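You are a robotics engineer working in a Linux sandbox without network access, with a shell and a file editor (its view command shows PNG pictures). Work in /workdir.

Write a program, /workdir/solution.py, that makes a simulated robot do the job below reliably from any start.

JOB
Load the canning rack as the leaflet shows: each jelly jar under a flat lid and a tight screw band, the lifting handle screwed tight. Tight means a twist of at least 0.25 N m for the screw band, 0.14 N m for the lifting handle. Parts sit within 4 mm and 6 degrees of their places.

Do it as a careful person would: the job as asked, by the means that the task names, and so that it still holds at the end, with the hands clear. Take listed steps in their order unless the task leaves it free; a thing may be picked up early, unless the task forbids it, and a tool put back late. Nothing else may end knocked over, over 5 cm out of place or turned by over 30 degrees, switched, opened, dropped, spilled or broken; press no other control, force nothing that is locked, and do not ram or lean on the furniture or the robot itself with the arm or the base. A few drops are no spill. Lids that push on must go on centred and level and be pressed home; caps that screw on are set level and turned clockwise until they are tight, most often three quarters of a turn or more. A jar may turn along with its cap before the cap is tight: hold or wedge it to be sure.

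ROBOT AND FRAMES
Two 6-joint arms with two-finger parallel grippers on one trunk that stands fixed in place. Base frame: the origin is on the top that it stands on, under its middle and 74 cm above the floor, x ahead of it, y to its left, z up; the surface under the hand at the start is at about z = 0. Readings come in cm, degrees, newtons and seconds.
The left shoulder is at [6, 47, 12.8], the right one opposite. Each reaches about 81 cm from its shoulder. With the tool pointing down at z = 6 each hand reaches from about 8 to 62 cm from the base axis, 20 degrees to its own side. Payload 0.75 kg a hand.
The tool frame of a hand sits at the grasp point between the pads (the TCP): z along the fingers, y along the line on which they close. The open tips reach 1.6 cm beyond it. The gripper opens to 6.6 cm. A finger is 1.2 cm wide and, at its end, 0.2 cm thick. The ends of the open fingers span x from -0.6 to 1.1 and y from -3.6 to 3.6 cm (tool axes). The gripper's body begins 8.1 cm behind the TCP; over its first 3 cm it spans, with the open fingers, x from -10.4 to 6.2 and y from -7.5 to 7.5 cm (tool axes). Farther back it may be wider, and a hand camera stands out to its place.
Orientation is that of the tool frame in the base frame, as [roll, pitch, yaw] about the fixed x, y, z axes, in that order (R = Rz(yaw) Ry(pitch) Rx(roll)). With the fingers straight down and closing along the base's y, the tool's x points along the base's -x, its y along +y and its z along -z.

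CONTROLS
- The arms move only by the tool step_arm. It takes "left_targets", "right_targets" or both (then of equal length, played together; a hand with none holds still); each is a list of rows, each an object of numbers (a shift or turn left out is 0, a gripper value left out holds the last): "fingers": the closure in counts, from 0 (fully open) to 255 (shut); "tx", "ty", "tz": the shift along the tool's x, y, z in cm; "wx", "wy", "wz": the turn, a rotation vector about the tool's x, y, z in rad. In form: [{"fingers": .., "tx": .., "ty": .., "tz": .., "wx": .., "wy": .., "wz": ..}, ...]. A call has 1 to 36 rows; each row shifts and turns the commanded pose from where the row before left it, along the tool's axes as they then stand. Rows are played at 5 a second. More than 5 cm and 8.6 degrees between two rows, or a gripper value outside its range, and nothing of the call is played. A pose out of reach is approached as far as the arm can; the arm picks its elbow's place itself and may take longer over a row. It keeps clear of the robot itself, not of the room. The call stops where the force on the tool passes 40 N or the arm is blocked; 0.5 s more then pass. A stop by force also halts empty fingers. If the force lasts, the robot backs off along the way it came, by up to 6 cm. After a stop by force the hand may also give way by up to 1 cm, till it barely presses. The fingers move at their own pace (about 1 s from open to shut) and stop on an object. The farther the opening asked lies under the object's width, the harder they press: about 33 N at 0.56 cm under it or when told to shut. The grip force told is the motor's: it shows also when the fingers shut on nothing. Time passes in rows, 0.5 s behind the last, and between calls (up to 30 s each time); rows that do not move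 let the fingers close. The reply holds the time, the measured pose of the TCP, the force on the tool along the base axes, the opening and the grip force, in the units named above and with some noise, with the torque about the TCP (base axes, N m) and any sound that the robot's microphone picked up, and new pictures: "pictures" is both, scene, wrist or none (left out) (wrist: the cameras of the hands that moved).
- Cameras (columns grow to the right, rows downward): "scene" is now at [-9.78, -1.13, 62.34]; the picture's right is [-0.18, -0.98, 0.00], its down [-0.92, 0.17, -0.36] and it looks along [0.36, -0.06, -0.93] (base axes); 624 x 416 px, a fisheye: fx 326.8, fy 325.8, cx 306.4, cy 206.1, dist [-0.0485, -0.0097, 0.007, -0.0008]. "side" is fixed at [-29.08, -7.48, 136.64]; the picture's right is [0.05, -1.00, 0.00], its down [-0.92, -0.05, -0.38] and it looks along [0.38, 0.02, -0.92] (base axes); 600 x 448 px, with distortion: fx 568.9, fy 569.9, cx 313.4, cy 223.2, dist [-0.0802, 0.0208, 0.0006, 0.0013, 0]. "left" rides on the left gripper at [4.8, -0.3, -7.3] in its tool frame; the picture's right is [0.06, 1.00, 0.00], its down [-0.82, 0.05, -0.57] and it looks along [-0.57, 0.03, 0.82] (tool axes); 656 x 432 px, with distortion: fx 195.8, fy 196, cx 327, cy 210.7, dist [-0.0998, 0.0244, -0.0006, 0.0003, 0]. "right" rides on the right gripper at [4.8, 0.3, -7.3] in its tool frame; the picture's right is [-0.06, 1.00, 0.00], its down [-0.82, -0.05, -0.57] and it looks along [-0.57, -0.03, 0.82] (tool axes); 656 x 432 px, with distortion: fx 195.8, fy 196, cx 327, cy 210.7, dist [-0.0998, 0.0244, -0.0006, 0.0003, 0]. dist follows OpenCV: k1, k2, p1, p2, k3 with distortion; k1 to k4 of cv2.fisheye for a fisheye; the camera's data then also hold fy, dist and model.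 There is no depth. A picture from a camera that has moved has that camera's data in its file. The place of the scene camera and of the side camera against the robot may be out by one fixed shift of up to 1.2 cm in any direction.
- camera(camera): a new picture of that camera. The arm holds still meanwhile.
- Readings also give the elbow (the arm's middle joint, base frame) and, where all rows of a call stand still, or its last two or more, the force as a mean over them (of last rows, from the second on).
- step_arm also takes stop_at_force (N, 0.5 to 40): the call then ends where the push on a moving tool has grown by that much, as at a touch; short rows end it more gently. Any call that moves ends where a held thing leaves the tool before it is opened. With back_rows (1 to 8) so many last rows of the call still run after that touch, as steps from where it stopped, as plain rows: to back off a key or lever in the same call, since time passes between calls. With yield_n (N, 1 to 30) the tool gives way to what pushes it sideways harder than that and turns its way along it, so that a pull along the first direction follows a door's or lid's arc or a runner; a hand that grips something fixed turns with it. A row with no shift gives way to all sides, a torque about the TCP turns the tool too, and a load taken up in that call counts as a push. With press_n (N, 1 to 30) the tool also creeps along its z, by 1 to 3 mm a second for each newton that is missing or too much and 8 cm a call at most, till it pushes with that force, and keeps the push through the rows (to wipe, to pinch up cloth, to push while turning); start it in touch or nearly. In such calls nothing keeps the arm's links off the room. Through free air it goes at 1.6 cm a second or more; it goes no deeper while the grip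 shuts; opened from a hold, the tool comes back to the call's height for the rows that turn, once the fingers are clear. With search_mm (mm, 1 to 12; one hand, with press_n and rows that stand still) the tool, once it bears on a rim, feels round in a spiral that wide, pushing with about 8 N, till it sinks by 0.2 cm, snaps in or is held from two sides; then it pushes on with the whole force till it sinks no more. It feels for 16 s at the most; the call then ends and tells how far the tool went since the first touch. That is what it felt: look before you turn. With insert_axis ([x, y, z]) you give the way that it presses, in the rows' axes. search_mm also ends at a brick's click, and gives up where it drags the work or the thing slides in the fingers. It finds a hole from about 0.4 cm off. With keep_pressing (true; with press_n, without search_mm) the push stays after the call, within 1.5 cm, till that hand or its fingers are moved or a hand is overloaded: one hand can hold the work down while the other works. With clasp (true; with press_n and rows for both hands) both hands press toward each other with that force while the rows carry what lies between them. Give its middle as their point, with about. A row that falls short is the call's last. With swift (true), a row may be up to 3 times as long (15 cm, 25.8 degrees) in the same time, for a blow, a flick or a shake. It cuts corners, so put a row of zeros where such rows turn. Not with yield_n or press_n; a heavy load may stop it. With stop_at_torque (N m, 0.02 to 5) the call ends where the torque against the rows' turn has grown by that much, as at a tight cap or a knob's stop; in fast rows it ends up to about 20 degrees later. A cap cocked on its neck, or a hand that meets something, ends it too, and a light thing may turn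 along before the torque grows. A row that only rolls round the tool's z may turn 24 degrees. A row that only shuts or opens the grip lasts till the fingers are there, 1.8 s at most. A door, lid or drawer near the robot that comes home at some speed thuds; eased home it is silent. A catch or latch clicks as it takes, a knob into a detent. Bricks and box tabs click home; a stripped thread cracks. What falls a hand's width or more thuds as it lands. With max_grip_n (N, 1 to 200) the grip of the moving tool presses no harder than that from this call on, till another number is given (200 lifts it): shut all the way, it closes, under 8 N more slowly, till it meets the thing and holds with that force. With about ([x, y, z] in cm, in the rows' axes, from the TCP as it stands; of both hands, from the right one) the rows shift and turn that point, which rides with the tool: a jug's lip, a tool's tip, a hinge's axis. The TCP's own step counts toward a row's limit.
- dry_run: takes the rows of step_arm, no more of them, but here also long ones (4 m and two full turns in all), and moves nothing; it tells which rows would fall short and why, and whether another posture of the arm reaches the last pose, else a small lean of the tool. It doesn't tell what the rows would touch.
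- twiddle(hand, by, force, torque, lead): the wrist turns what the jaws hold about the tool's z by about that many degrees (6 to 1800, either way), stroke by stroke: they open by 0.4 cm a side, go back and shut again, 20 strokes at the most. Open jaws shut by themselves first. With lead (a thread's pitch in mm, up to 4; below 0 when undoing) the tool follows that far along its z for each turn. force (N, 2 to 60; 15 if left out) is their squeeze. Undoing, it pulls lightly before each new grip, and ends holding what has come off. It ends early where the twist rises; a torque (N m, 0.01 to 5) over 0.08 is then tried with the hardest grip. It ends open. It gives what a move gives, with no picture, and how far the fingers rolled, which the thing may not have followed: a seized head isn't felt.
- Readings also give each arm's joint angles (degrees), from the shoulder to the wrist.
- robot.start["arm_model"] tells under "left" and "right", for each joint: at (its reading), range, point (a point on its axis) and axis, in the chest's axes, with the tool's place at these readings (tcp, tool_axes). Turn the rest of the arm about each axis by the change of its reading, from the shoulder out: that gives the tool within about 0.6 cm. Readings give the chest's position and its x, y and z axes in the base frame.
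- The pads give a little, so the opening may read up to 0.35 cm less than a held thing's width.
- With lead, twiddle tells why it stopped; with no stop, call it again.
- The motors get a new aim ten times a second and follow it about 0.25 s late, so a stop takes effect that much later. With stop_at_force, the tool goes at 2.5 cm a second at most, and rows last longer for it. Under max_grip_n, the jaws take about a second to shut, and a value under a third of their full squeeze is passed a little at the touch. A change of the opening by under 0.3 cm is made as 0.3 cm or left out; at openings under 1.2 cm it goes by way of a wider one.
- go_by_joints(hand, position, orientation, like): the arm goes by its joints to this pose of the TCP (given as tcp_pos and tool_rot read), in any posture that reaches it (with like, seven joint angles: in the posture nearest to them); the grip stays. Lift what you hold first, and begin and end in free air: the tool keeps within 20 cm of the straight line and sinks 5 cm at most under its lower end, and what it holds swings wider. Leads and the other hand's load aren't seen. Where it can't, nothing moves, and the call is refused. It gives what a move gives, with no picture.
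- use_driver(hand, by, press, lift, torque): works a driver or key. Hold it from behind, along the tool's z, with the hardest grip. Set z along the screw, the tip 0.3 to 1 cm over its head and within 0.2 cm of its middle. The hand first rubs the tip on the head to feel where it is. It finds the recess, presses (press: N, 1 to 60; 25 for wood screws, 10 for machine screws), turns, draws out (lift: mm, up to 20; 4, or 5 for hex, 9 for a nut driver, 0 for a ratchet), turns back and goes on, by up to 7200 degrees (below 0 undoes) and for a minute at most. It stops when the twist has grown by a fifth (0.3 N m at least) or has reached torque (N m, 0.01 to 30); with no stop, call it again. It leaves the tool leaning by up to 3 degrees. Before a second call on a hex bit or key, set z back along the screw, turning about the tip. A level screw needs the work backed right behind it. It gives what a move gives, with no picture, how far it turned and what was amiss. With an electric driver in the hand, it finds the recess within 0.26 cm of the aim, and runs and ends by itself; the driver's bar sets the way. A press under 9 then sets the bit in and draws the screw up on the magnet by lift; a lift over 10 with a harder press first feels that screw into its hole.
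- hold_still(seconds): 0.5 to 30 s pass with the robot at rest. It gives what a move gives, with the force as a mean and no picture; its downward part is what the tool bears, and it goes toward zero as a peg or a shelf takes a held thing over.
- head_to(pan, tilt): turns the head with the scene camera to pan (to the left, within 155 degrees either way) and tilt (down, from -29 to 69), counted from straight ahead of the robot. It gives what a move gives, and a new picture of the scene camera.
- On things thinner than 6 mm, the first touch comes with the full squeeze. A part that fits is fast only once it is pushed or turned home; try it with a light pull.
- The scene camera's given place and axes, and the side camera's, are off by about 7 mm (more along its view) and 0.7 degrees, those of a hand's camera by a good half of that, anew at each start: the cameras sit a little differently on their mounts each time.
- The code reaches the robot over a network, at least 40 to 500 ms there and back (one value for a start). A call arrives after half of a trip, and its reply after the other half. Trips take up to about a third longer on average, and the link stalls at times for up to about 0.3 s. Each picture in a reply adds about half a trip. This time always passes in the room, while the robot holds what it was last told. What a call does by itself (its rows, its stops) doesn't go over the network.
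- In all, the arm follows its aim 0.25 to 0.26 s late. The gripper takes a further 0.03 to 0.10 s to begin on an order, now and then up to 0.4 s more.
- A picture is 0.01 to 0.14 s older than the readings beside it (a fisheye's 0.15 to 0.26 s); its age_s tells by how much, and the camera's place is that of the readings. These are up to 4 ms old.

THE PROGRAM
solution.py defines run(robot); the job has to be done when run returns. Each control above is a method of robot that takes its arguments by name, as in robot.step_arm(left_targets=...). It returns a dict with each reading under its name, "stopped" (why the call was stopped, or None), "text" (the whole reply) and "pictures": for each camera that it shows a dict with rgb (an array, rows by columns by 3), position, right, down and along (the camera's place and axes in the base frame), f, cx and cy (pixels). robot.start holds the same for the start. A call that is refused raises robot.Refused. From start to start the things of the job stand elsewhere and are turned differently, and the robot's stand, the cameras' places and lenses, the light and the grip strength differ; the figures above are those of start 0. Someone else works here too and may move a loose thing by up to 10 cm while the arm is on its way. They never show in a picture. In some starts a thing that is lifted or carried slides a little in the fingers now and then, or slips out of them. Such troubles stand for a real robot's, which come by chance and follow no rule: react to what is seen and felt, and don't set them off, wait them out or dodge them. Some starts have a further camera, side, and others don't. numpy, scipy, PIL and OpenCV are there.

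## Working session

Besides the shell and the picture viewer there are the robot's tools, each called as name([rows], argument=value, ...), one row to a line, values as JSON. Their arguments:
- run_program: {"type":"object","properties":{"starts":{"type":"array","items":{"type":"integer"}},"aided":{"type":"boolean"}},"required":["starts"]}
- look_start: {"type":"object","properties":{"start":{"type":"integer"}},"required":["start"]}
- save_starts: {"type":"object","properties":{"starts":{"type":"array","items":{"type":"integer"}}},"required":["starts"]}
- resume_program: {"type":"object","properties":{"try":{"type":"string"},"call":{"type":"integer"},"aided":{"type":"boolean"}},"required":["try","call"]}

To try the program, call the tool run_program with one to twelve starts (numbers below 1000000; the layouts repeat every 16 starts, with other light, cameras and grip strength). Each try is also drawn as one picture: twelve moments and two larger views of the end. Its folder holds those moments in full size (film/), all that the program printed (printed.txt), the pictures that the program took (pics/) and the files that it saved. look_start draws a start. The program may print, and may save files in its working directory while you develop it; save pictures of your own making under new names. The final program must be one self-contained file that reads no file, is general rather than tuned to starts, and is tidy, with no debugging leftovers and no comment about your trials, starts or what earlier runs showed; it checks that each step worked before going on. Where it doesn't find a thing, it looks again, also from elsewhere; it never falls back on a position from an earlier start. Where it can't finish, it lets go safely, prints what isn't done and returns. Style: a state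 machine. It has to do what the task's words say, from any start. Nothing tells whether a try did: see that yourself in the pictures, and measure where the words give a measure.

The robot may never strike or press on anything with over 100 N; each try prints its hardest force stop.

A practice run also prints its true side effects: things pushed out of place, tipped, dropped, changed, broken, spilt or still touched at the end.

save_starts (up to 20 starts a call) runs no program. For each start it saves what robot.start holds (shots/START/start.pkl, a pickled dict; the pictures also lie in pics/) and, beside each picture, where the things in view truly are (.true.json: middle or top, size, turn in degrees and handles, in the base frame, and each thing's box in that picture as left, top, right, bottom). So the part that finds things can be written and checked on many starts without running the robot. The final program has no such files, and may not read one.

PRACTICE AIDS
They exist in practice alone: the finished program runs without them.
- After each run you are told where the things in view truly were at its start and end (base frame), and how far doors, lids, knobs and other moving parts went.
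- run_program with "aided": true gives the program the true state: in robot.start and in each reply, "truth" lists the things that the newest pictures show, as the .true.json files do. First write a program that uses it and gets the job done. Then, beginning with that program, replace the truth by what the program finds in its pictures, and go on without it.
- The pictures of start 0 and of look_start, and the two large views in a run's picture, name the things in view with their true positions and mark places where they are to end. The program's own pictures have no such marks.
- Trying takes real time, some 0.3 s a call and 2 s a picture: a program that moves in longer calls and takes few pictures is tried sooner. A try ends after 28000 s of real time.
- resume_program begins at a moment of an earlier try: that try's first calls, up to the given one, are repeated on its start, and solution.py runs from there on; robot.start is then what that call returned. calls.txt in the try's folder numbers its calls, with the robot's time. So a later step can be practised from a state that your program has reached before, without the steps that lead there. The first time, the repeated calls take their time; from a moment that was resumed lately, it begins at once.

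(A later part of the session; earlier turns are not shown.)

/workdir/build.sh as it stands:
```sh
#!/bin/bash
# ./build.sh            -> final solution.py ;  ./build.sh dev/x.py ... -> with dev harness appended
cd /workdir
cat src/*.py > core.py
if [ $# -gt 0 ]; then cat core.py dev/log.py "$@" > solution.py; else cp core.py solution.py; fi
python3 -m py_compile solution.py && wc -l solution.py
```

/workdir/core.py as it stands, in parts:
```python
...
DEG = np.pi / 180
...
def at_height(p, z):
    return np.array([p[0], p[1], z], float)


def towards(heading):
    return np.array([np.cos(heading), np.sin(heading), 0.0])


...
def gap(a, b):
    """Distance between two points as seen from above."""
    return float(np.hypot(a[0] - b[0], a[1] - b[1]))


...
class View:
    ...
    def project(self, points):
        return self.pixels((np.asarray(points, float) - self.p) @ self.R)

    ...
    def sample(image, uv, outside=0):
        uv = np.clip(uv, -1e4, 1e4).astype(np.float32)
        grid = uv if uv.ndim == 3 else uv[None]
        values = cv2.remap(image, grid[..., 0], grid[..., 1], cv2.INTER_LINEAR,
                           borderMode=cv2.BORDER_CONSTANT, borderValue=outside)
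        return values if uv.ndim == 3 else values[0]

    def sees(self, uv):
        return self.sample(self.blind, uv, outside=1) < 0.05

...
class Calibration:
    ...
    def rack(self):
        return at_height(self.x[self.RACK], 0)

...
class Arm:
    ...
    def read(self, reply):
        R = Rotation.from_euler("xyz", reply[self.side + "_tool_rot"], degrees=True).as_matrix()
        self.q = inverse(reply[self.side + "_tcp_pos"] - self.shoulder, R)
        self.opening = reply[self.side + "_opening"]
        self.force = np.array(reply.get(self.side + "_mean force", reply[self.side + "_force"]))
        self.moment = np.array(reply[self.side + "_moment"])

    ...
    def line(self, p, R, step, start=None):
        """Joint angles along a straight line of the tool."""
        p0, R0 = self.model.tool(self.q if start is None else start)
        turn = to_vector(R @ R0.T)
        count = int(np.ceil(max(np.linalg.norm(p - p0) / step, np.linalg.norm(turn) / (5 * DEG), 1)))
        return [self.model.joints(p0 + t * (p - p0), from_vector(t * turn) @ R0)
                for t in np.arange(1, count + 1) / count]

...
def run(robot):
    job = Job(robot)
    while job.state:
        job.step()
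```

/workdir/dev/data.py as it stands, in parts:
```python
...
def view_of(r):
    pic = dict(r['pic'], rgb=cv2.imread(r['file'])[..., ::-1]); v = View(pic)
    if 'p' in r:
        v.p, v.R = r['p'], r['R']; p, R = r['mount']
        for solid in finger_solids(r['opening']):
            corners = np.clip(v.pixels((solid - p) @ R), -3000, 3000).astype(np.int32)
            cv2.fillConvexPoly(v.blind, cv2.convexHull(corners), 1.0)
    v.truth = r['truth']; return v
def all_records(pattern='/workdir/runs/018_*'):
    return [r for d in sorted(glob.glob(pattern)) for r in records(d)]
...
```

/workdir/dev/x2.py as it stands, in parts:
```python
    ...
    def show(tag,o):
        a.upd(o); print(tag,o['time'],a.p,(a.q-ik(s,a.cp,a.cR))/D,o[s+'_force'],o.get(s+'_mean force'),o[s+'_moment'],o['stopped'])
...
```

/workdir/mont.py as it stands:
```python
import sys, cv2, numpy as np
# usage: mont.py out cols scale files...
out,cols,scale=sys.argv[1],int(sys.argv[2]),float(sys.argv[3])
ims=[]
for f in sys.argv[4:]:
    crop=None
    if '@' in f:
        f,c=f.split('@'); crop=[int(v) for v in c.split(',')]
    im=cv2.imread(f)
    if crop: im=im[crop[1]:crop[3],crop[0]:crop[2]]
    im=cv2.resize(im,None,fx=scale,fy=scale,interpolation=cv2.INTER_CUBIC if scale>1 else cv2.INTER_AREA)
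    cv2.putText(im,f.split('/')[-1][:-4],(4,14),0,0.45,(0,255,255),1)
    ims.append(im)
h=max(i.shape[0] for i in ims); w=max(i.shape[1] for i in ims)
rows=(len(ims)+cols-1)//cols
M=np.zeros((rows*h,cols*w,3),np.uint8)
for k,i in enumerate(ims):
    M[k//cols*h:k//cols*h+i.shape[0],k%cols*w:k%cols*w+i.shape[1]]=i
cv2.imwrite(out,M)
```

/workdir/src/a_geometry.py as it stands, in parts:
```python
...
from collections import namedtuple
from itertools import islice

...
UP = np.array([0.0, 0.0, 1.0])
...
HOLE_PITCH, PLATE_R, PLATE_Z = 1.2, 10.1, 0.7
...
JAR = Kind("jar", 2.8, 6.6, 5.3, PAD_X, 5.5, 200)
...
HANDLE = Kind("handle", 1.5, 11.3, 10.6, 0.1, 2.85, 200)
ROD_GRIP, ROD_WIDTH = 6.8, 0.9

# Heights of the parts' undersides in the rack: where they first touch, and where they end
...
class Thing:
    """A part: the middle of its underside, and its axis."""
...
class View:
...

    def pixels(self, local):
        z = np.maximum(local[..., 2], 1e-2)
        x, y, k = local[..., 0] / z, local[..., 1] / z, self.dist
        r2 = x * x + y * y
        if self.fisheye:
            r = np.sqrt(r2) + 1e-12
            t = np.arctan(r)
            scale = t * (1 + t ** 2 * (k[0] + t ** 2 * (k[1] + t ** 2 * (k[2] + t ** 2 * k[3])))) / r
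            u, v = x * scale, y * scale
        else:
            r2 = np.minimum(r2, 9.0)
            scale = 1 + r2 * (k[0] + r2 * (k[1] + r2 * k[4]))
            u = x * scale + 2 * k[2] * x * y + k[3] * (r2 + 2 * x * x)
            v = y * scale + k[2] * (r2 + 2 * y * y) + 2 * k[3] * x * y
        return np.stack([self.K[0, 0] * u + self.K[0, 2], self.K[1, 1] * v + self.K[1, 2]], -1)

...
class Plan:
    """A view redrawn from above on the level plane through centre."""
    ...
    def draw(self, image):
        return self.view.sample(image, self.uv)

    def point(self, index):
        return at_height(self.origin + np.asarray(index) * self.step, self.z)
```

View /tmp/m.png

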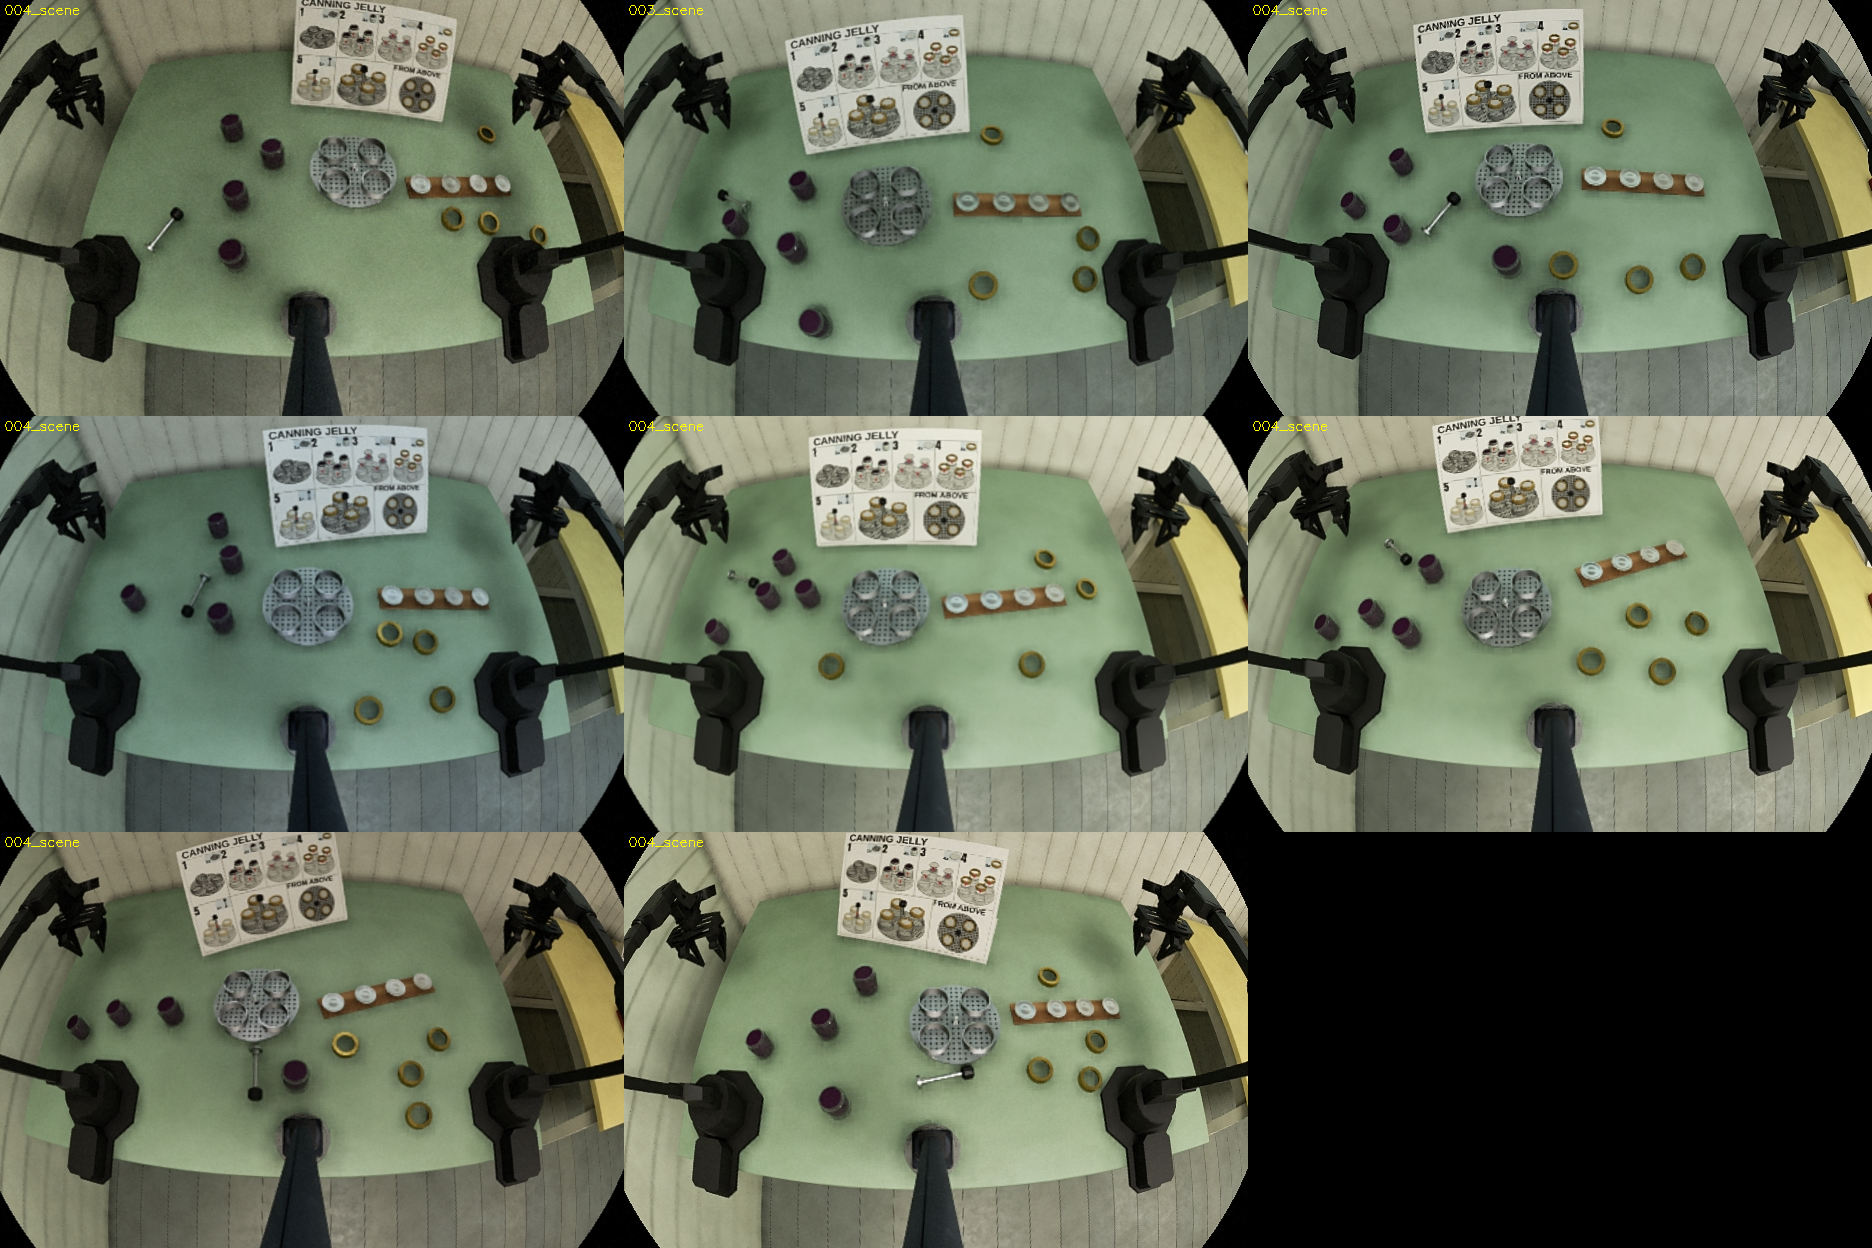

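```bash
cd /workdir; cat > dev/show.py <<'EOF'
import subprocess,sys
exec(open('/workdir/dev/data.py').read().split("if __name__")[0])
def mont(fs, cols=4, scale=0.7, out='/tmp/m.png'): subprocess.run(['python3','/workdir/mont.py',out,str(cols),str(scale)]+list(fs))
EOF
python3 - <<'EOF'
exec(open('dev/show.py').read())
R=all_records(); fs=[]
for s in (100,103,105,106):
    rs=[r for r in R if r['run'].endswith(str(s))]
    for tag,load in (('view_place','lid'),('set_down','lid'),('view_place','band'),('set_down','band')):
        fs.append([r['file'] for r in rs if r['tag']==tag and r['state']=='put_in_rack' and r['load'] and r['load'][0]==load][2]+'@100,0,556,432')
mont(fs,4,1)
EOF
```

```text
(no output)
```

View /tmp/m.png

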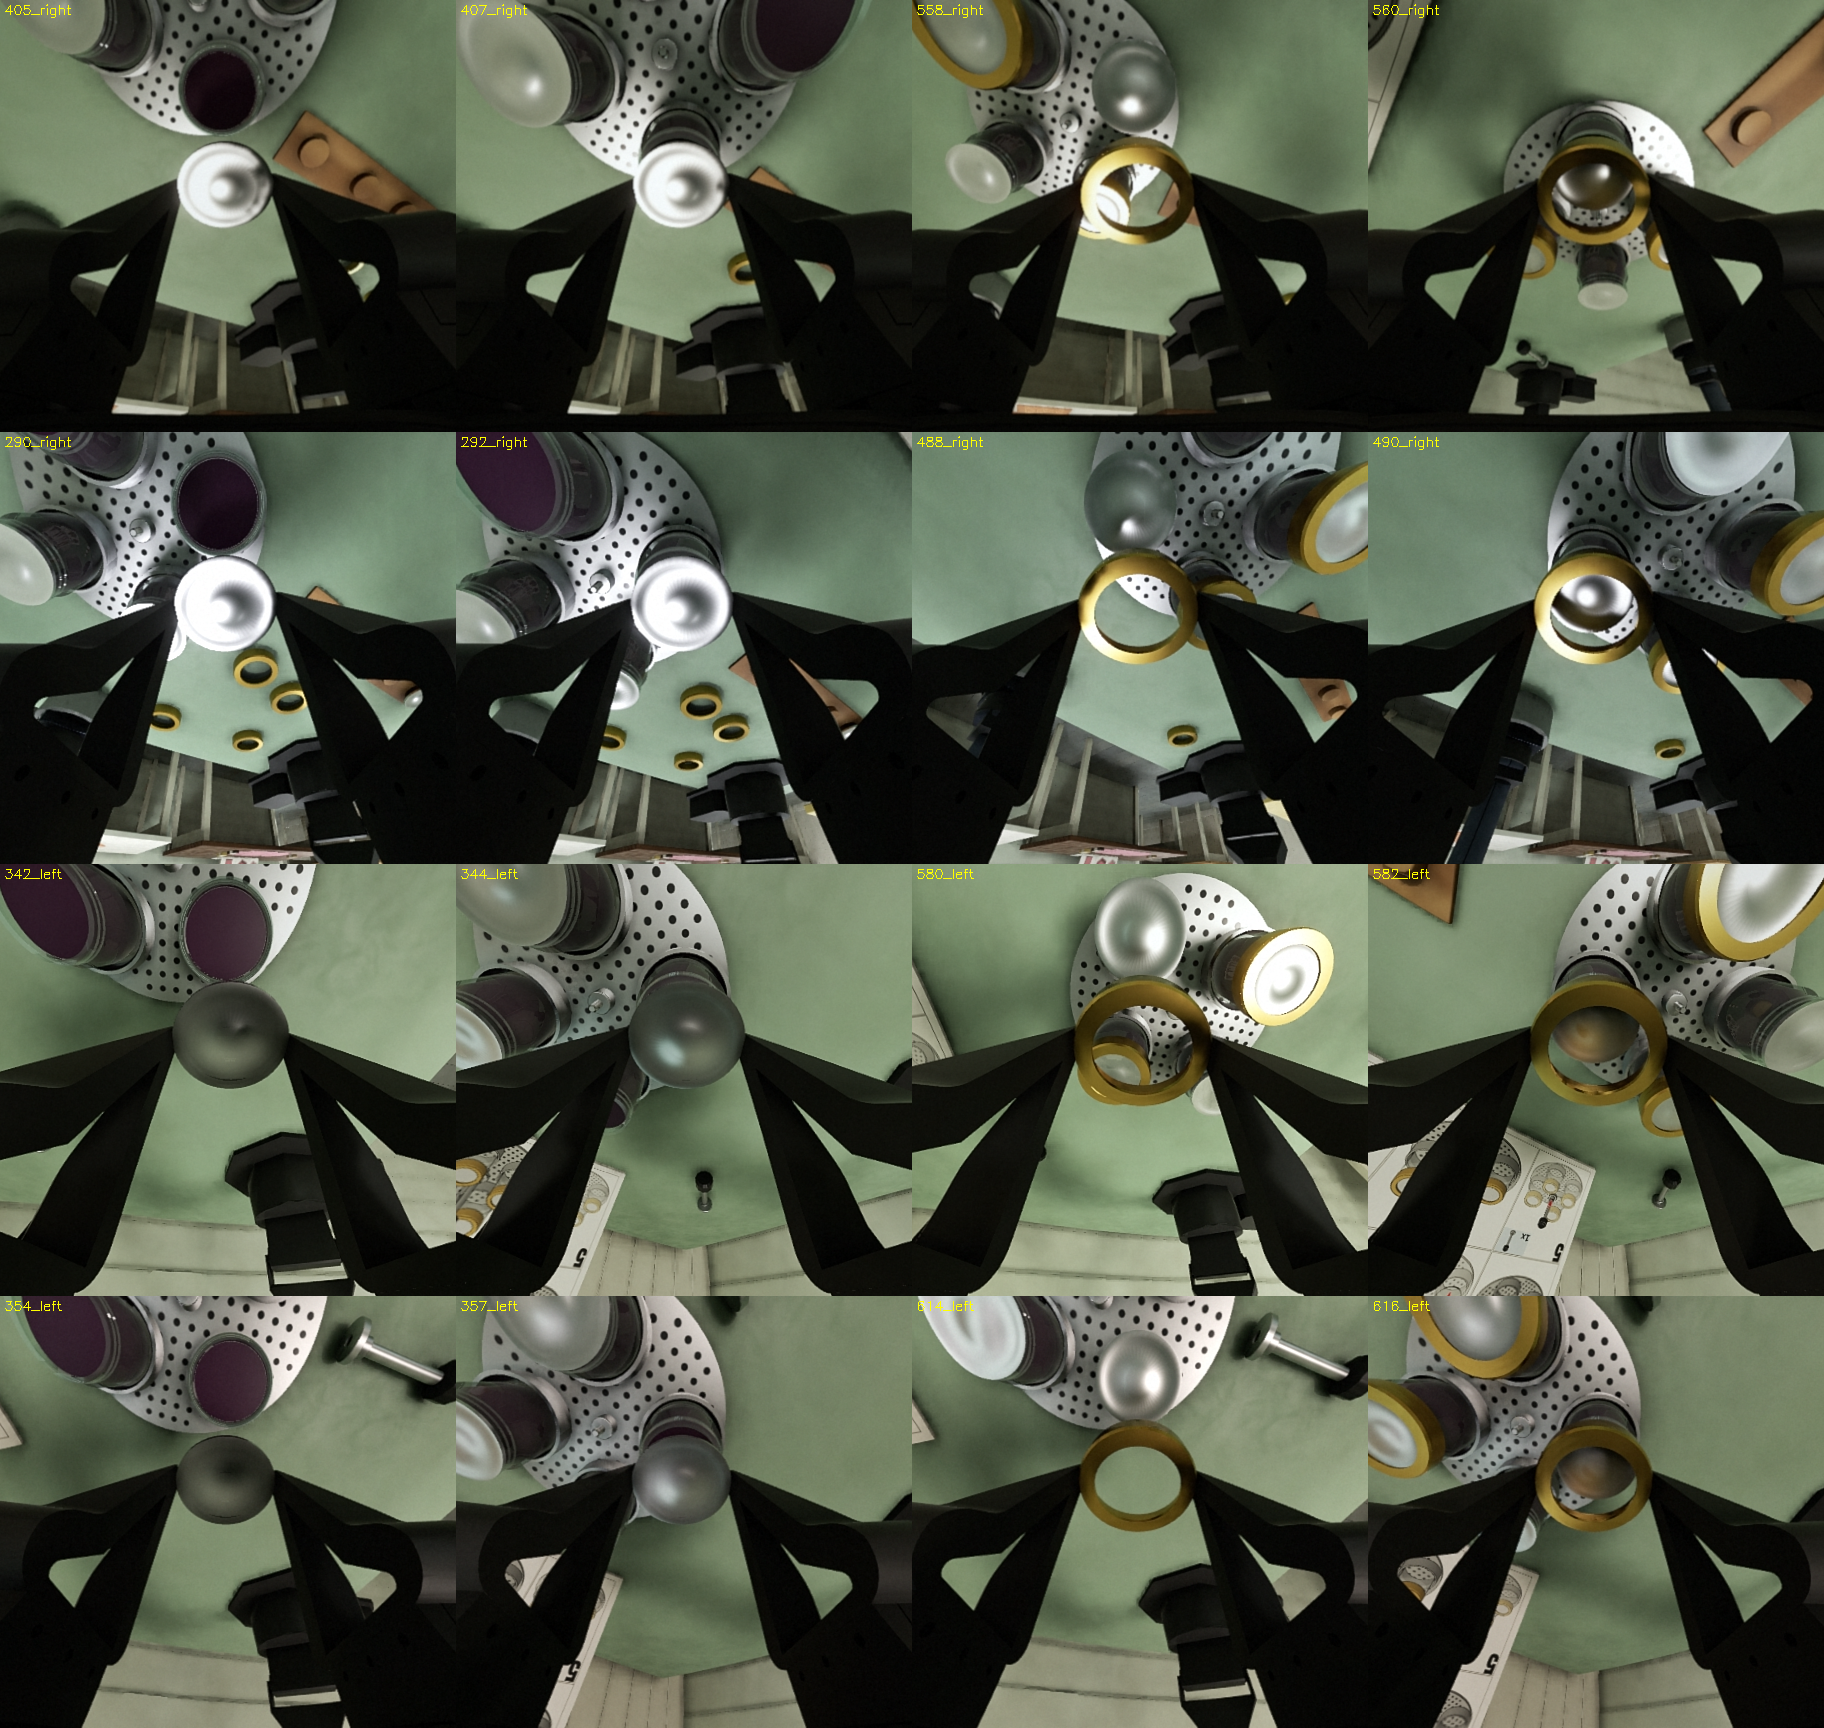

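```bash
cd /workdir; python3 - <<'EOF'
import re,glob,numpy as np
for f in sorted(glob.glob('runs/018_*/printed.txt')):
    out=[]
    for l in open(f):
        m=re.search(r'(\d+) held off \[(.*?)\] tilt (\d+) vs ([\d.]+)',l)
        if m:
            d=np.array(m.group(2).split(),float)
            if np.abs(d).max()>0.3 or abs(int(m.group(3))-float(m.group(4)))>4: out.append(l.strip())
        m=re.search(r'(\d+) truth (.*?) \[(.*?)\] yaw .* expected \[(.*?)\]',l)
        if m:
            a=np.array(m.group(3).split(','),float); b=np.array(m.group(4).split(),float)
            if np.linalg.norm(a[:2]-b[:2])>0.35: out.append(l.strip())
    print(f); print('\n'.join(out[:12]))
EOF
python3 - <<'EOF'
exec(open('/workdir/dev/show.py').read())
R=all_records()
# moved things between successive truths
for d in sorted(set(r['run'] for r in R)):
    rs=[r for r in R if r['run']==d]; seen=[]
    first=rs[0]['truth']
    for r in rs:
        if r['tag']!='spot_again': continue
        for t in r['truth']:
            if t['name'] in NAMES and t['centre'][2]<4:
                if not any(u['name']==t['name'] and gap(u['centre'],t['centre'])<0.6 for u in first+seen):
                    seen.append(t); print(d[-3:],r['n'],t['name'],t['centre'],end=' | ')
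    print()
EOF
```

```text
runs/018_start100/printed.txt
208 held off [-0.08  0.01  0.53] tilt 3 vs 0.4
447 truth screw band [29.5, -15.1, 7.0] yaw -81.0 tilt 0 expected [ 29.57 -14.74   7.6 ]
runs/018_start101/printed.txt

runs/018_start102/printed.txt

runs/018_start103/printed.txt

runs/018_start104/printed.txt
69 held off [-0.16  0.06  0.66] tilt 0 vs 0.5
320 held off [ 0.34 -0.19  0.1 ] tilt 2 vs 1.2
454 held off [ 0.46 -0.17  0.08] tilt 1 vs 1.3
534 held off [ 0.41 -0.23  0.06] tilt 1 vs 1.5
runs/018_start105/printed.txt

runs/018_start106/printed.txt

runs/018_start107/printed.txt
391 truth screw band [23.7, -10.1, 7.0] yaw 152.0 tilt 0 expected [23.88 -9.77  7.6 ]
100 49 homemade jelly jar [17.0, 1.1, 3.3] | 100 252 homemade jelly jar [17.9, 5.0, 3.3] | 

102 221 flat lid [12.1, 9.9, 0.2] | 102 458 screw band [54.9, -16.2, 0.7] | 102 487 screw band [16.1, -8.1, 0.7] | 
103 156 homemade jelly jar [12.1, 7.9, 3.3] | 103 305 flat lid [12.0, 10.2, 0.2] | 103 512 screw band [12.0, 9.2, 0.7] | 103 755 lifting handle [30.9, 26.8, 1.5] | 103 788 lifting handle [46.2, 57.2, 1.5] | 
104 227 flat lid [15.2, -6.9, 0.2] | 104 279 flat lid [14.2, 2.5, 0.2] | 104 471 screw band [15.2, -7.0, 0.7] | 
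105 23 homemade jelly jar [42.3, 25.1, 3.3] | 105 232 flat lid [13.0, 2.0, 0.2] | 105 515 screw band [15.9, -8.9, 0.7] | 
106 186 flat lid [15.1, 0.0, 0.2] | 106 411 screw band [17.2, -4.0, 0.7] | 
107 136 homemade jelly jar [8.9, 8.0, 3.3] | 
```

```bash
cd /workdir; cat > /tmp/col.py <<'EOF'
exec(open('/workdir/dev/show.py').read())
R=all_records()
def table_colour(v):
    rgb=cv2.blur(v.rgb,(3,3))[::3,::3].reshape(-1,3); L=np.log(rgb+4)
    g=L[:,1]-(L[:,0]+L[:,2])/2
    m=(g>0.12)&(L[:,1]>L[:,0])&(L[:,1]>L[:,2])&(rgb[:,1]>40)&(rgb[:,1]<245)
    return np.median(L[m],axis=0), m.mean()
def ring(c,r,n=24): return c+r*np.array([towards(a) for a in np.arange(n)*2*np.pi/n])
from collections import defaultdict
S=defaultdict(list)
for r in R:
    if r['tag'] not in('scene','spot_again'): continue
    v=view_of(r); T,fr=table_colour(v); L=np.log(v.rgb+4)-T
    key=(r['run'][-3:],r['cam'])
    S[key,'table'].append(np.r_[np.exp(T[1]),T[0]-T[1],T[2]-T[1]][None])
    for t in r['truth']:
        c=np.array(t['centre']); 
        if gap(c,v.p)>(70 if r['cam']=='scene' else 12): continue
        if t['name']=='homemade jelly jar' and c[2]<3.6: pts=ring(c+[0,0,3],1.2)
        elif t['name']=='screw band' and c[2]<1: pts=ring(c+[0,0,.75],2.45)
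        elif t['name']=='flat lid' and c[2]<2: pts=np.r_[ring(c+[0,0,.1],2),ring(c+[0,0,.1],1)]
        elif t['name']=='lid board': u=towards(t['yaw']*DEG); pts=at_height(c,.5)+np.array([-7.5,0,7.5])[:,None]*u
        elif t['name']=='canning rack': pts=ring(at_height(c,.7),9.6)
        else: continue
        uv=v.project(pts); ok=v.sees(uv); x=v.sample(L,uv)[ok]
        if len(x): S[key,t['name']].append(np.c_[x[:,1],x[:,0]-x[:,1],x[:,2]-x[:,1]])
keys=sorted(set(k for k,_ in S))
for name in ['table','homemade jelly jar','screw band','flat lid','lid board','canning rack']:
    print(name)
    for k in keys:
        if S[k,name] and (k[1]!='left' or name[0] in 'th') and (k[1]!='right' or name[0]!='h'):
            x=np.concatenate(S[k,name]); q=np.percentile(x,[10,50,90],axis=0)
            print('  ',k[0],k[1][0],' | '.join('%5.2f %5.2f %5.2f'%tuple(q[:,i]) for i in range(3)))
EOF
python3 /tmp/col.py
```

```text
table
   100 l 119.01 127.44 135.97 | -0.09 -0.08 -0.08 | -0.33 -0.31 -0.30
   100 r 131.33 140.50 151.89 | -0.15 -0.14 -0.13 | -0.28 -0.27 -0.26
   100 s 127.89 127.89 127.89 | -0.13 -0.13 -0.13 | -0.27 -0.27 -0.27
   101 l 118.68 147.78 150.60 | -0.16 -0.16 -0.14 | -0.28 -0.27 -0.26
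   101 s 137.13 138.00 138.07 | -0.18 -0.18 -0.18 | -0.23 -0.23 -0.23
   102 l 122.84 129.94 141.88 | -0.20 -0.18 -0.17 | -0.23 -0.20 -0.19
   102 r 136.03 142.22 149.72 | -0.13 -0.13 -0.12 | -0.24 -0.24 -0.23
   102 s 140.09 142.00 142.00 | -0.17 -0.17 -0.17 | -0.22 -0.22 -0.22
   103 l 115.89 124.39 131.89 | -0.22 -0.22 -0.21 | -0.19 -0.18 -0.17
   103 r 130.41 139.72 157.76 | -0.18 -0.18 -0.17 | -0.19 -0.18 -0.17
   103 s 126.27 127.44 127.56 | -0.25 -0.24 -0.24 | -0.15 -0.15 -0.15
   104 l 145.11 161.47 172.44 | -0.18 -0.15 -0.14 | -0.27 -0.23 -0.21
   104 r 146.30 152.50 167.46 | -0.17 -0.17 -0.16 | -0.25 -0.24 -0.23
   104 s 161.67 161.67 161.67 | -0.14 -0.14 -0.14 | -0.24 -0.24 -0.24
   105 l 134.73 148.00 156.18 | -0.15 -0.13 -0.11 | -0.29 -0.25 -0.22
   105 r 146.28 158.94 170.56 | -0.10 -0.10 -0.09 | -0.26 -0.25 -0.23
   105 s 162.33 163.22 164.11 | -0.14 -0.14 -0.14 | -0.25 -0.25 -0.25
   106 l 122.37 137.00 144.24 | -0.12 -0.11 -0.10 | -0.27 -0.25 -0.24
   106 r 135.56 145.06 150.56 | -0.16 -0.16 -0.14 | -0.20 -0.20 -0.19
   106 s 127.49 129.89 129.98 | -0.13 -0.12 -0.12 | -0.27 -0.27 -0.27
   107 l 143.14 146.56 153.29 | -0.11 -0.11 -0.11 | -0.28 -0.27 -0.26
   107 r 168.92 183.33 194.19 | -0.16 -0.15 -0.14 | -0.25 -0.24 -0.22
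   107 s 156.96 158.33 158.40 | -0.12 -0.12 -0.12 | -0.27 -0.27 -0.27
homemade jelly jar
   100 l -2.56 -2.06 -1.53 |  0.55  0.75  0.92 |  0.41  0.62  0.77
   100 s -2.10 -1.87 -1.32 |  0.42  0.79  0.94 |  0.40  0.68  0.80
   101 l -2.67 -2.02 -0.60 |  0.39  0.81  0.96 |  0.38  0.70  0.84
   101 s -2.12 -1.90 -0.71 |  0.10  0.80  1.02 |  0.13  0.73  0.93
   102 l -2.45 -1.92 -1.72 |  0.70  0.86  0.99 |  0.63  0.80  0.91
   102 s -2.09 -1.88 -0.96 |  0.29  0.80  0.99 |  0.28  0.75  0.91
   103 l -2.34 -1.91 -1.70 |  0.60  0.79  0.93 |  0.57  0.77  0.88
   103 s -2.13 -1.80 -1.06 |  0.27  0.64  0.94 |  0.27  0.64  0.89
   104 l -1.95 -1.66 -1.54 |  0.70  0.76  0.84 |  0.65  0.71  0.79
   104 s -2.08 -1.86 -1.05 |  0.33  0.78  0.97 |  0.32  0.67  0.86
   105 l -2.32 -1.87 -1.57 |  0.67  0.82  0.89 |  0.55  0.71  0.79
   105 s -2.03 -1.15 -0.89 |  0.20  0.31  0.95 |  0.21  0.29  0.83
   106 l -2.41 -1.90 -1.68 |  0.70  0.82  0.93 |  0.63  0.73  0.84
   106 s -1.58 -1.16 -0.73 |  0.06  0.28  0.60 |  0.02  0.25  0.54
   107 l -2.36 -1.99 -1.57 |  0.60  0.75  0.89 |  0.51  0.65  0.76
   107 s -2.10 -1.89 -1.53 |  0.58  0.85  1.01 |  0.49  0.74  0.86
screw band
   100 r -0.61 -0.23  0.24 |  0.25  0.32  0.36 | -0.78 -0.65 -0.47
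   100 s -1.13 -0.60 -0.13 |  0.01  0.12  0.27 | -1.00 -0.37 -0.05
   101 s -0.74 -0.33  0.02 | -0.03  0.02  0.24 | -0.64 -0.07  0.00
   102 r -0.85 -0.49 -0.06 |  0.29  0.33  0.36 | -1.00 -0.78 -0.58
   102 s -0.93 -0.62 -0.33 |  0.05  0.14  0.26 | -1.00 -0.50 -0.15
   103 r -0.71 -0.30  0.44 |  0.24  0.32  0.37 | -0.88 -0.65 -0.25
   103 s -0.86 -0.55 -0.17 |  0.20  0.26  0.30 | -0.97 -0.52 -0.36
   104 r -0.82 -0.45 -0.15 |  0.07  0.26  0.30 | -0.84 -0.62 -0.21
   104 s -0.80 -0.52 -0.11 |  0.04  0.16  0.26 | -0.81 -0.37 -0.10
   105 r -0.81 -0.57 -0.10 |  0.23  0.29  0.34 | -0.92 -0.75 -0.61
   105 s -0.80 -0.49 -0.05 | -0.02  0.04  0.25 | -0.64 -0.11 -0.01
   106 r -0.74 -0.29  0.54 |  0.16  0.32  0.36 | -0.86 -0.63  0.10
   106 s -0.64 -0.12  0.12 | -0.00  0.02  0.26 | -0.54  0.00  0.02
   107 r -0.67 -0.35  0.04 |  0.18  0.26  0.32 | -0.78 -0.63 -0.50
   107 s -0.94 -0.67 -0.41 |  0.03  0.15  0.25 | -1.11 -0.53 -0.09
flat lid
   100 r -0.25 -0.00  0.28 |  0.07  0.11  0.14 |  0.15  0.19  0.23
   100 s -0.85  0.19  0.36 |  0.09  0.12  0.44 | -0.29  0.16  0.20
   101 s -0.34 -0.08  0.11 |  0.04  0.09  0.27 | -0.10  0.09  0.12
   102 r -0.38 -0.11  0.18 |  0.05  0.09  0.13 |  0.10  0.14  0.17
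   102 s -0.95  0.16  0.32 |  0.09  0.12  0.46 | -0.33  0.12  0.16
   103 r -0.27 -0.03  0.28 |  0.08  0.10  0.14 |  0.13  0.16  0.20
   103 s -0.37  0.26  0.39 |  0.12  0.14  0.25 |  0.01  0.14  0.18
   104 r -0.52 -0.13  0.08 | -0.00  0.06  0.11 |  0.11  0.15  0.19
   104 s -0.44  0.14  0.22 |  0.04  0.09  0.25 | -0.02  0.17  0.22
   105 r -0.49 -0.08  0.15 | -0.01  0.07  0.13 |  0.10  0.13  0.20
   105 s -0.93 -0.33  0.17 |  0.06  0.21  0.47 | -0.33  0.02  0.18
   106 r -0.17  0.11  0.34 |  0.07  0.11  0.14 |  0.17  0.22  0.24
   106 s -0.87 -0.19  0.30 |  0.05  0.16  0.49 | -0.29 -0.01  0.21
   107 r -0.41 -0.09  0.16 |  0.01  0.07  0.10 |  0.11  0.16  0.21
   107 s -0.90  0.12  0.24 |  0.07  0.12  0.47 | -0.31  0.17  0.22
lid board
   100 r -0.69 -0.58 -0.36 |  0.42  0.46  0.51 | -0.29 -0.24 -0.22
   100 s -0.58  0.12  0.30 |  0.12  0.15  0.44 | -0.18  0.12  0.17
   101 s -0.52 -0.24 -0.07 |  0.10  0.33  0.44 | -0.28 -0.15  0.08
   102 r -0.71 -0.50 -0.30 |  0.40  0.44  0.51 | -0.36 -0.25 -0.20
   102 s -0.65 -0.53 -0.35 |  0.43  0.48  0.50 | -0.33 -0.30 -0.24
   103 r -0.68 -0.46 -0.29 |  0.42  0.46  0.50 | -0.29 -0.23 -0.18
   103 s -0.60 -0.42 -0.22 |  0.45  0.49  0.52 | -0.31 -0.28 -0.20
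   104 r -0.62 -0.36 -0.20 |  0.34  0.40  0.46 | -0.30 -0.27 -0.21
   104 s -0.77 -0.72 -0.55 |  0.43  0.47  0.49 | -0.32 -0.29 -0.27
   105 r -0.63 -0.40 -0.29 |  0.37  0.43  0.48 | -0.32 -0.27 -0.22
   105 s -0.69 -0.58 -0.45 |  0.40  0.47  0.49 | -0.29 -0.26 -0.19
   106 r -0.65 -0.39 -0.31 |  0.41  0.45  0.50 | -0.26 -0.23 -0.18
   106 s -0.60 -0.53 -0.47 |  0.40  0.42  0.43 | -0.24 -0.21 -0.20
   107 r -0.58 -0.41 -0.21 |  0.37  0.41  0.46 | -0.30 -0.24 -0.15
   107 s -0.58 -0.41 -0.32 |  0.43  0.47  0.50 | -0.29 -0.26 -0.20
canning rack
   100 s -0.48 -0.14  0.16 |  0.03  0.06  0.13 |  0.10  0.17  0.21
   101 s -1.93 -0.34 -0.12 | -0.01  0.06  0.79 |  0.01  0.13  0.74
   102 s -0.78 -0.35 -0.04 | -0.02  0.05  0.23 | -0.22  0.07  0.15
   103 s -0.54 -0.16  0.11 |  0.02  0.08  0.23 | -0.25  0.14  0.20
   104 s -0.68 -0.31 -0.10 | -0.02  0.02  0.07 |  0.03  0.16  0.19
   105 s -0.83 -0.30 -0.16 | -0.02  0.02  0.07 | -0.02  0.15  0.19
   106 s -1.42 -0.26  0.04 | -0.01  0.06  0.29 | -0.03  0.04  0.23
   107 s -0.62 -0.25 -0.05 |  0.02  0.05  0.17 | -0.30  0.17  0.22
```

```bash
cd /workdir; python3 - <<'EOF'
exec(open('dev/show.py').read())
R=all_records(); fs=[]
for s in (100,104,106):
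    rs=[r for r in R if r['run'].endswith(str(s))]
    fs.append([r['file'] for r in rs if r['state']=='stand_handle'][-1] if 0 else [r['file'] for r in rs if r.get('state')=='stand_handle'][-1]+'@208,30,448,270')
    fs.append([r['file'] for r in rs if r.get('state')=='fetch'][-1]+'@208,30,448,270')
    for tag in ('view_place','set_down'):
        fs.append([r['file'] for r in rs if r['tag']==tag and r.get('load') and r['load'][0]=='handle'][0]+'@208,30,448,270')
mont(fs,4,1.7)
EOF
```

```text
(no output)
```

View /tmp/m.png

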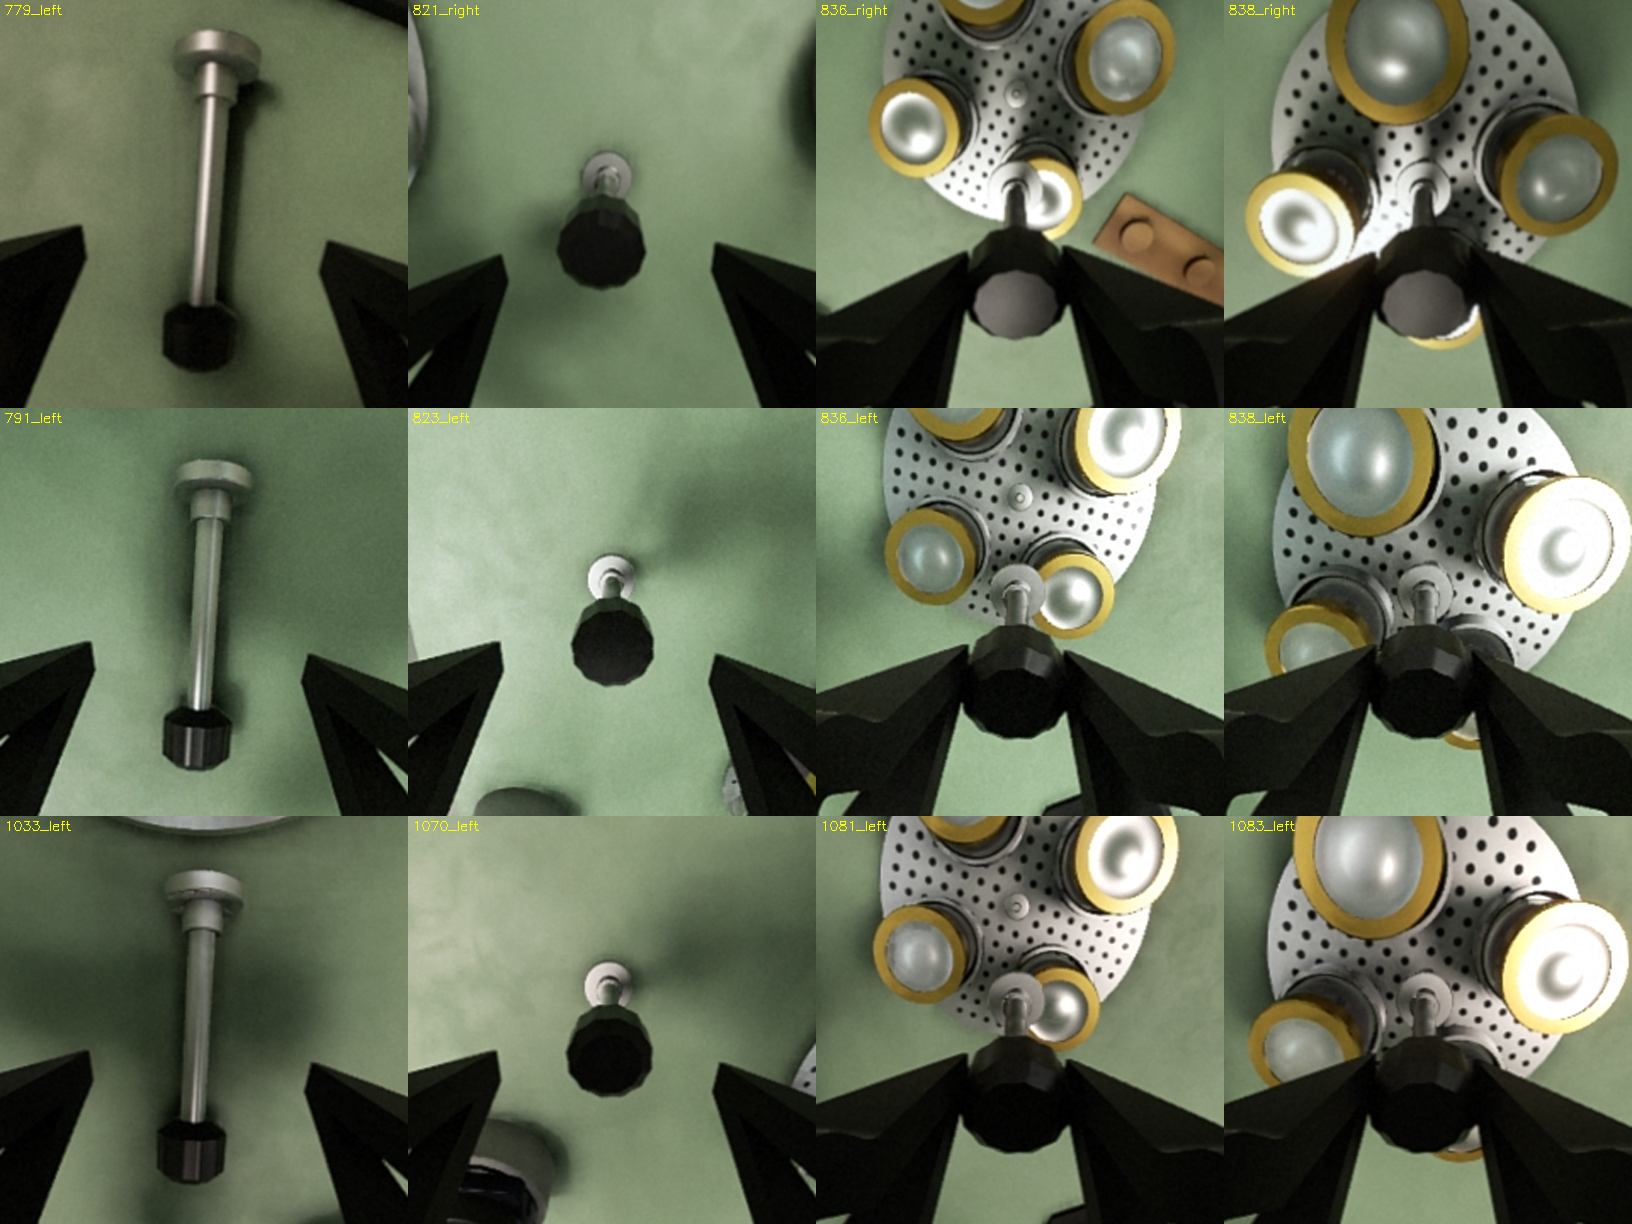

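```bash
cd /workdir; cat > src/c_vision.py <<'EOF'


# ---------------------------------------------------------------- finding the parts

def ramp(value, low, high):
    return np.clip((value - low) / (high - low), 0, 1)


class Colours:
    """How much each pixel of a picture looks like each material, judged against the green of the table."""

    def __init__(self, rgb):
        log = np.log(cv2.GaussianBlur(rgb, (0, 0), 0.7) + 4)
        tones = np.dstack([log[..., 1], log[..., 0] - log[..., 1], log[..., 2] - log[..., 1]])
        green = (tones[..., 1:].max(axis=2) < -0.03) & (tones[..., 1:].sum(axis=2) < -0.26) & (rgb[..., 1] > 50)
        light, red, blue = np.moveaxis(tones - np.median(tones[green] if green.any() else tones[0], axis=0), 2, 0)
        self.purple = ramp(np.minimum(red, blue), 0.35, 0.55)
        self.gold = ramp(-blue - 0.9 * np.maximum(red, 0), 0.0, 0.12) * ramp(red, 0.04, 0.14) * ramp(light, -1.9, -1.5)
        self.wood = ramp(red, 0.25, 0.35) * ramp(-blue, 0.05, 0.15) * (1 - self.gold)
        self.black = ramp(-light, 0.8, 1.4) * (1 - self.purple)
        self.metal = ramp(blue + 0.5 * red, 0.07, 0.14) * ramp(-red, -0.35, -0.25) * (1 - self.black)
        self.paper = self.metal * ramp(light, 0.0, 0.15)
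        self.table = 1 - np.max([self.purple, self.gold, self.wood, self.black, self.metal], axis=0)


def ring_mean(plan, image, inner, outer):
    """The mean of an image over a ring round each point of a plan; what is unseen counts a little against it."""
    reach = int(outer / plan.step)
    radius = np.hypot(*np.mgrid[-reach:reach + 1, -reach:reach + 1]) * plan.step
    ring = ((radius >= inner) & (radius <= outer)).astype(np.float32)
    seen = plan.seen.astype(np.float32)
    total, weight = (cv2.filter2D(layer, -1, ring / ring.sum(), borderType=cv2.BORDER_CONSTANT)
                     for layer in (plan.draw(image) * seen, seen))
    return total / np.maximum(weight, 0.65)


def summits(plan, score, least):
    """The places of a plan where score is highest for some way round, the best first."""
    score = cv2.GaussianBlur(score, (0, 0), 1.0)
    found = []
    tops = np.argwhere((score == ndimage.maximum_filter(score, 9)) & (score > least))
    for index in sorted(tops, key=lambda index: -score[tuple(index)]):
        if all(gap(plan.point(index), other) > 4 for other, _ in found):
            found.append((plan.point(index), float(score[tuple(index)])))
    return found


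def find_rack(view):
    """The middle of the rack in a view of the whole table, or None."""
    plan, colours = Plan(view, np.array([32, 0, PLATE_Z]), np.array([36, 56]), 0.4), view.colours
    score = (ring_mean(plan, colours.metal + 0.7 * (colours.purple + colours.gold), 0, PLATE_R)
             - ring_mean(plan, 1 - colours.table, PLATE_R + 0.6, PLATE_R + 2.2))
    found = summits(plan, score, 0.3)
    return at_height(found[0][0], 0) if found else None


def find_scenery(view, rack):
    """Upright cylinders (x, y, radius, top) over the lid board and the leaning leaflet."""
    plan = Plan(view, np.array([35, 0, 0.0]), np.array([45, 66]), 0.5)
    wood = ndimage.binary_opening(ring_mean(plan, view.colours.wood, 0, 1.0) > 0.4, iterations=2)
    columns = [(*point, 1.5, 0.7) for point in plan.xy[::3, ::3][wood[::3, ::3]]]
    paper = (plan.draw(view.colours.paper) > 0.5) & (np.linalg.norm(plan.xy - rack[:2], axis=2) > PLATE_R + 0.5)
    square = np.ones((15, 15), np.uint8)
    paper = cv2.morphologyEx(paper.astype(np.uint8), cv2.MORPH_CLOSE, square[:5, :5])
    paper = ndimage.binary_fill_holes(np.pad(paper, ((0, 1), (0, 0)), constant_values=1))[:-1]
    paper = cv2.morphologyEx(paper.astype(np.uint8), cv2.MORPH_OPEN, square)
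    foot = np.array([plan.xy[line.argmax(), k] for k, line in enumerate(paper.T) if line.any()]).reshape(-1, 2)
    foot = foot[(foot[:, 0] > 25) & (foot[:, 0] < 64) & (np.abs(foot[:, 1]) < 55)]
    if len(foot) > 30:
        slope = np.median((foot[20:, 0] - foot[:-20, 0]) / (foot[20:, 1] - foot[:-20, 1]))
        offset = foot[:, 0] - slope * foot[:, 1]
        on_line = foot[np.abs(offset - np.median(offset)) < 1.2, 1]
        for y in np.arange(on_line.min(), on_line.max() + 1, 2.0):
            x = np.median(offset) + slope * y
            columns += [(x + back, y - slope * back, 1.8, top) for back, top in LEAFLET_SLOPE]
    return columns


def find_handle(view, plan, knobs):
    """The handle, lying or standing, that best fits one of these black spots; None if none does."""
    colours, best = view.colours, (0.42, None)
    along = np.arange(0.3, 8.6, 0.4)[:, None]

    def mean(image, points):
        uv = view.project(points)
        seen = view.sees(uv)
        return (view.sample(image, uv) * seen).sum(axis=-1) / np.maximum(seen.sum(axis=-1), 0.6 * seen.shape[-1])

    for knob in knobs:
        axes = np.array([towards(a) for a in np.arange(0, 360, 2) * DEG])[:, None]
        rods = knob + axes * (along - KNOB_Z)
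        aside = np.cross(axes, UP) * 1.8
        score = mean(1 - colours.table - 0.7 * colours.purple - 0.7 * colours.black - colours.gold - colours.wood, rods)
        score -= np.maximum(*(mean(colours.metal + colours.black, rods + side) for side in (aside, -aside)))
        k = np.argmax(score)
        best = max(best, (score[k], Thing(HANDLE, knob - axes[k, 0] * KNOB_Z, axes[k, 0])), key=lambda pair: pair[0])
    return best[1]


def find_things(view, rack, centre, half):
    """The parts that lie about on the table round centre, roughly placed."""
    colours = view.colours

    def plan_at(z):
        return Plan(view, at_height(centre, z), half, 0.25)

    def loose(point):
        return gap(point, rack) > PLATE_R + 1 and np.all(point[:2] > TABLE_LOW) and np.all(point[:2] < TABLE_HIGH)

    plan = plan_at(JELLY_Z)
    score = ring_mean(plan, colours.purple, 0, 2.1) - 0.5 * ring_mean(plan, colours.purple, 2.5, 3.2)
    things = [Thing(JAR, at_height(point, 0)) for point, s in summits(plan, score, 0.3) if loose(point)]
    return things
EOF
python3 - <<'EOF'
s=open('/workdir/src/a_geometry.py').read()
s=s.replace("ROD_GRIP, ROD_WIDTH = 6.8, 0.9\n","ROD_GRIP, ROD_WIDTH, KNOB_Z, JELLY_Z = 6.8, 0.9, 10.15, 6.3\n\n# The part of the table that is searched, and how the leaflet leans: how far behind its foot, how high\nTABLE_LOW, TABLE_HIGH = (-9, -68), (66, 68)\nLEAFLET_SLOPE = ((1.5, 6), (3.5, 12), (5.5, 18), (7.5, 27))\n")
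s=s.replace("""    def pixels(self, local):""","""    @cached_property
    def colours(self):
        return Colours(self.rgb)

    def pixels(self, local):""")
s=s.replace("from itertools import islice","from functools import cached_property\nfrom itertools import islice")
open('/workdir/src/a_geometry.py','w').write(s)
EOF
./build.sh; cat >> dev/show.py <<'EOF'
def painted(v):
    c=v.colours; out=np.zeros(v.rgb.shape,np.float32)
    for m,col in ((c.table,(60,120,60)),(c.purple,(255,0,255)),(c.gold,(0,220,255)),(c.wood,(0,80,200)),(c.metal,(255,200,150)),(c.paper,(0,55,105))): out+=m[...,None]*np.array(col)
    return np.clip(out,0,255).astype(np.uint8)
EOF
python3 - <<'EOF'
exec(open('dev/show.py').read())
R=all_records(); fs=[]
for s in (100,101,103,106):
    rs=[r for r in R if r['run'].endswith(str(s))]
    r=[r for r in rs if r['tag']=='scene'][0]; f='/tmp/s%d.png'%s; cv2.imwrite(f,painted(view_of(r))); fs.append(f)
for s,k in ((100,12),(103,14),(104,14),(105,22),(106,-8)):
    rs=[r for r in R if r['run'].endswith(str(s))]
    r=[r for r in rs if r['tag']=='spot_again'][k]; f='/tmp/h%d.png'%s; cv2.imwrite(f,painted(view_of(r))); fs.append(f)
mont(fs,3,0.85)
EOF
```

```text
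1506 solution.py
```

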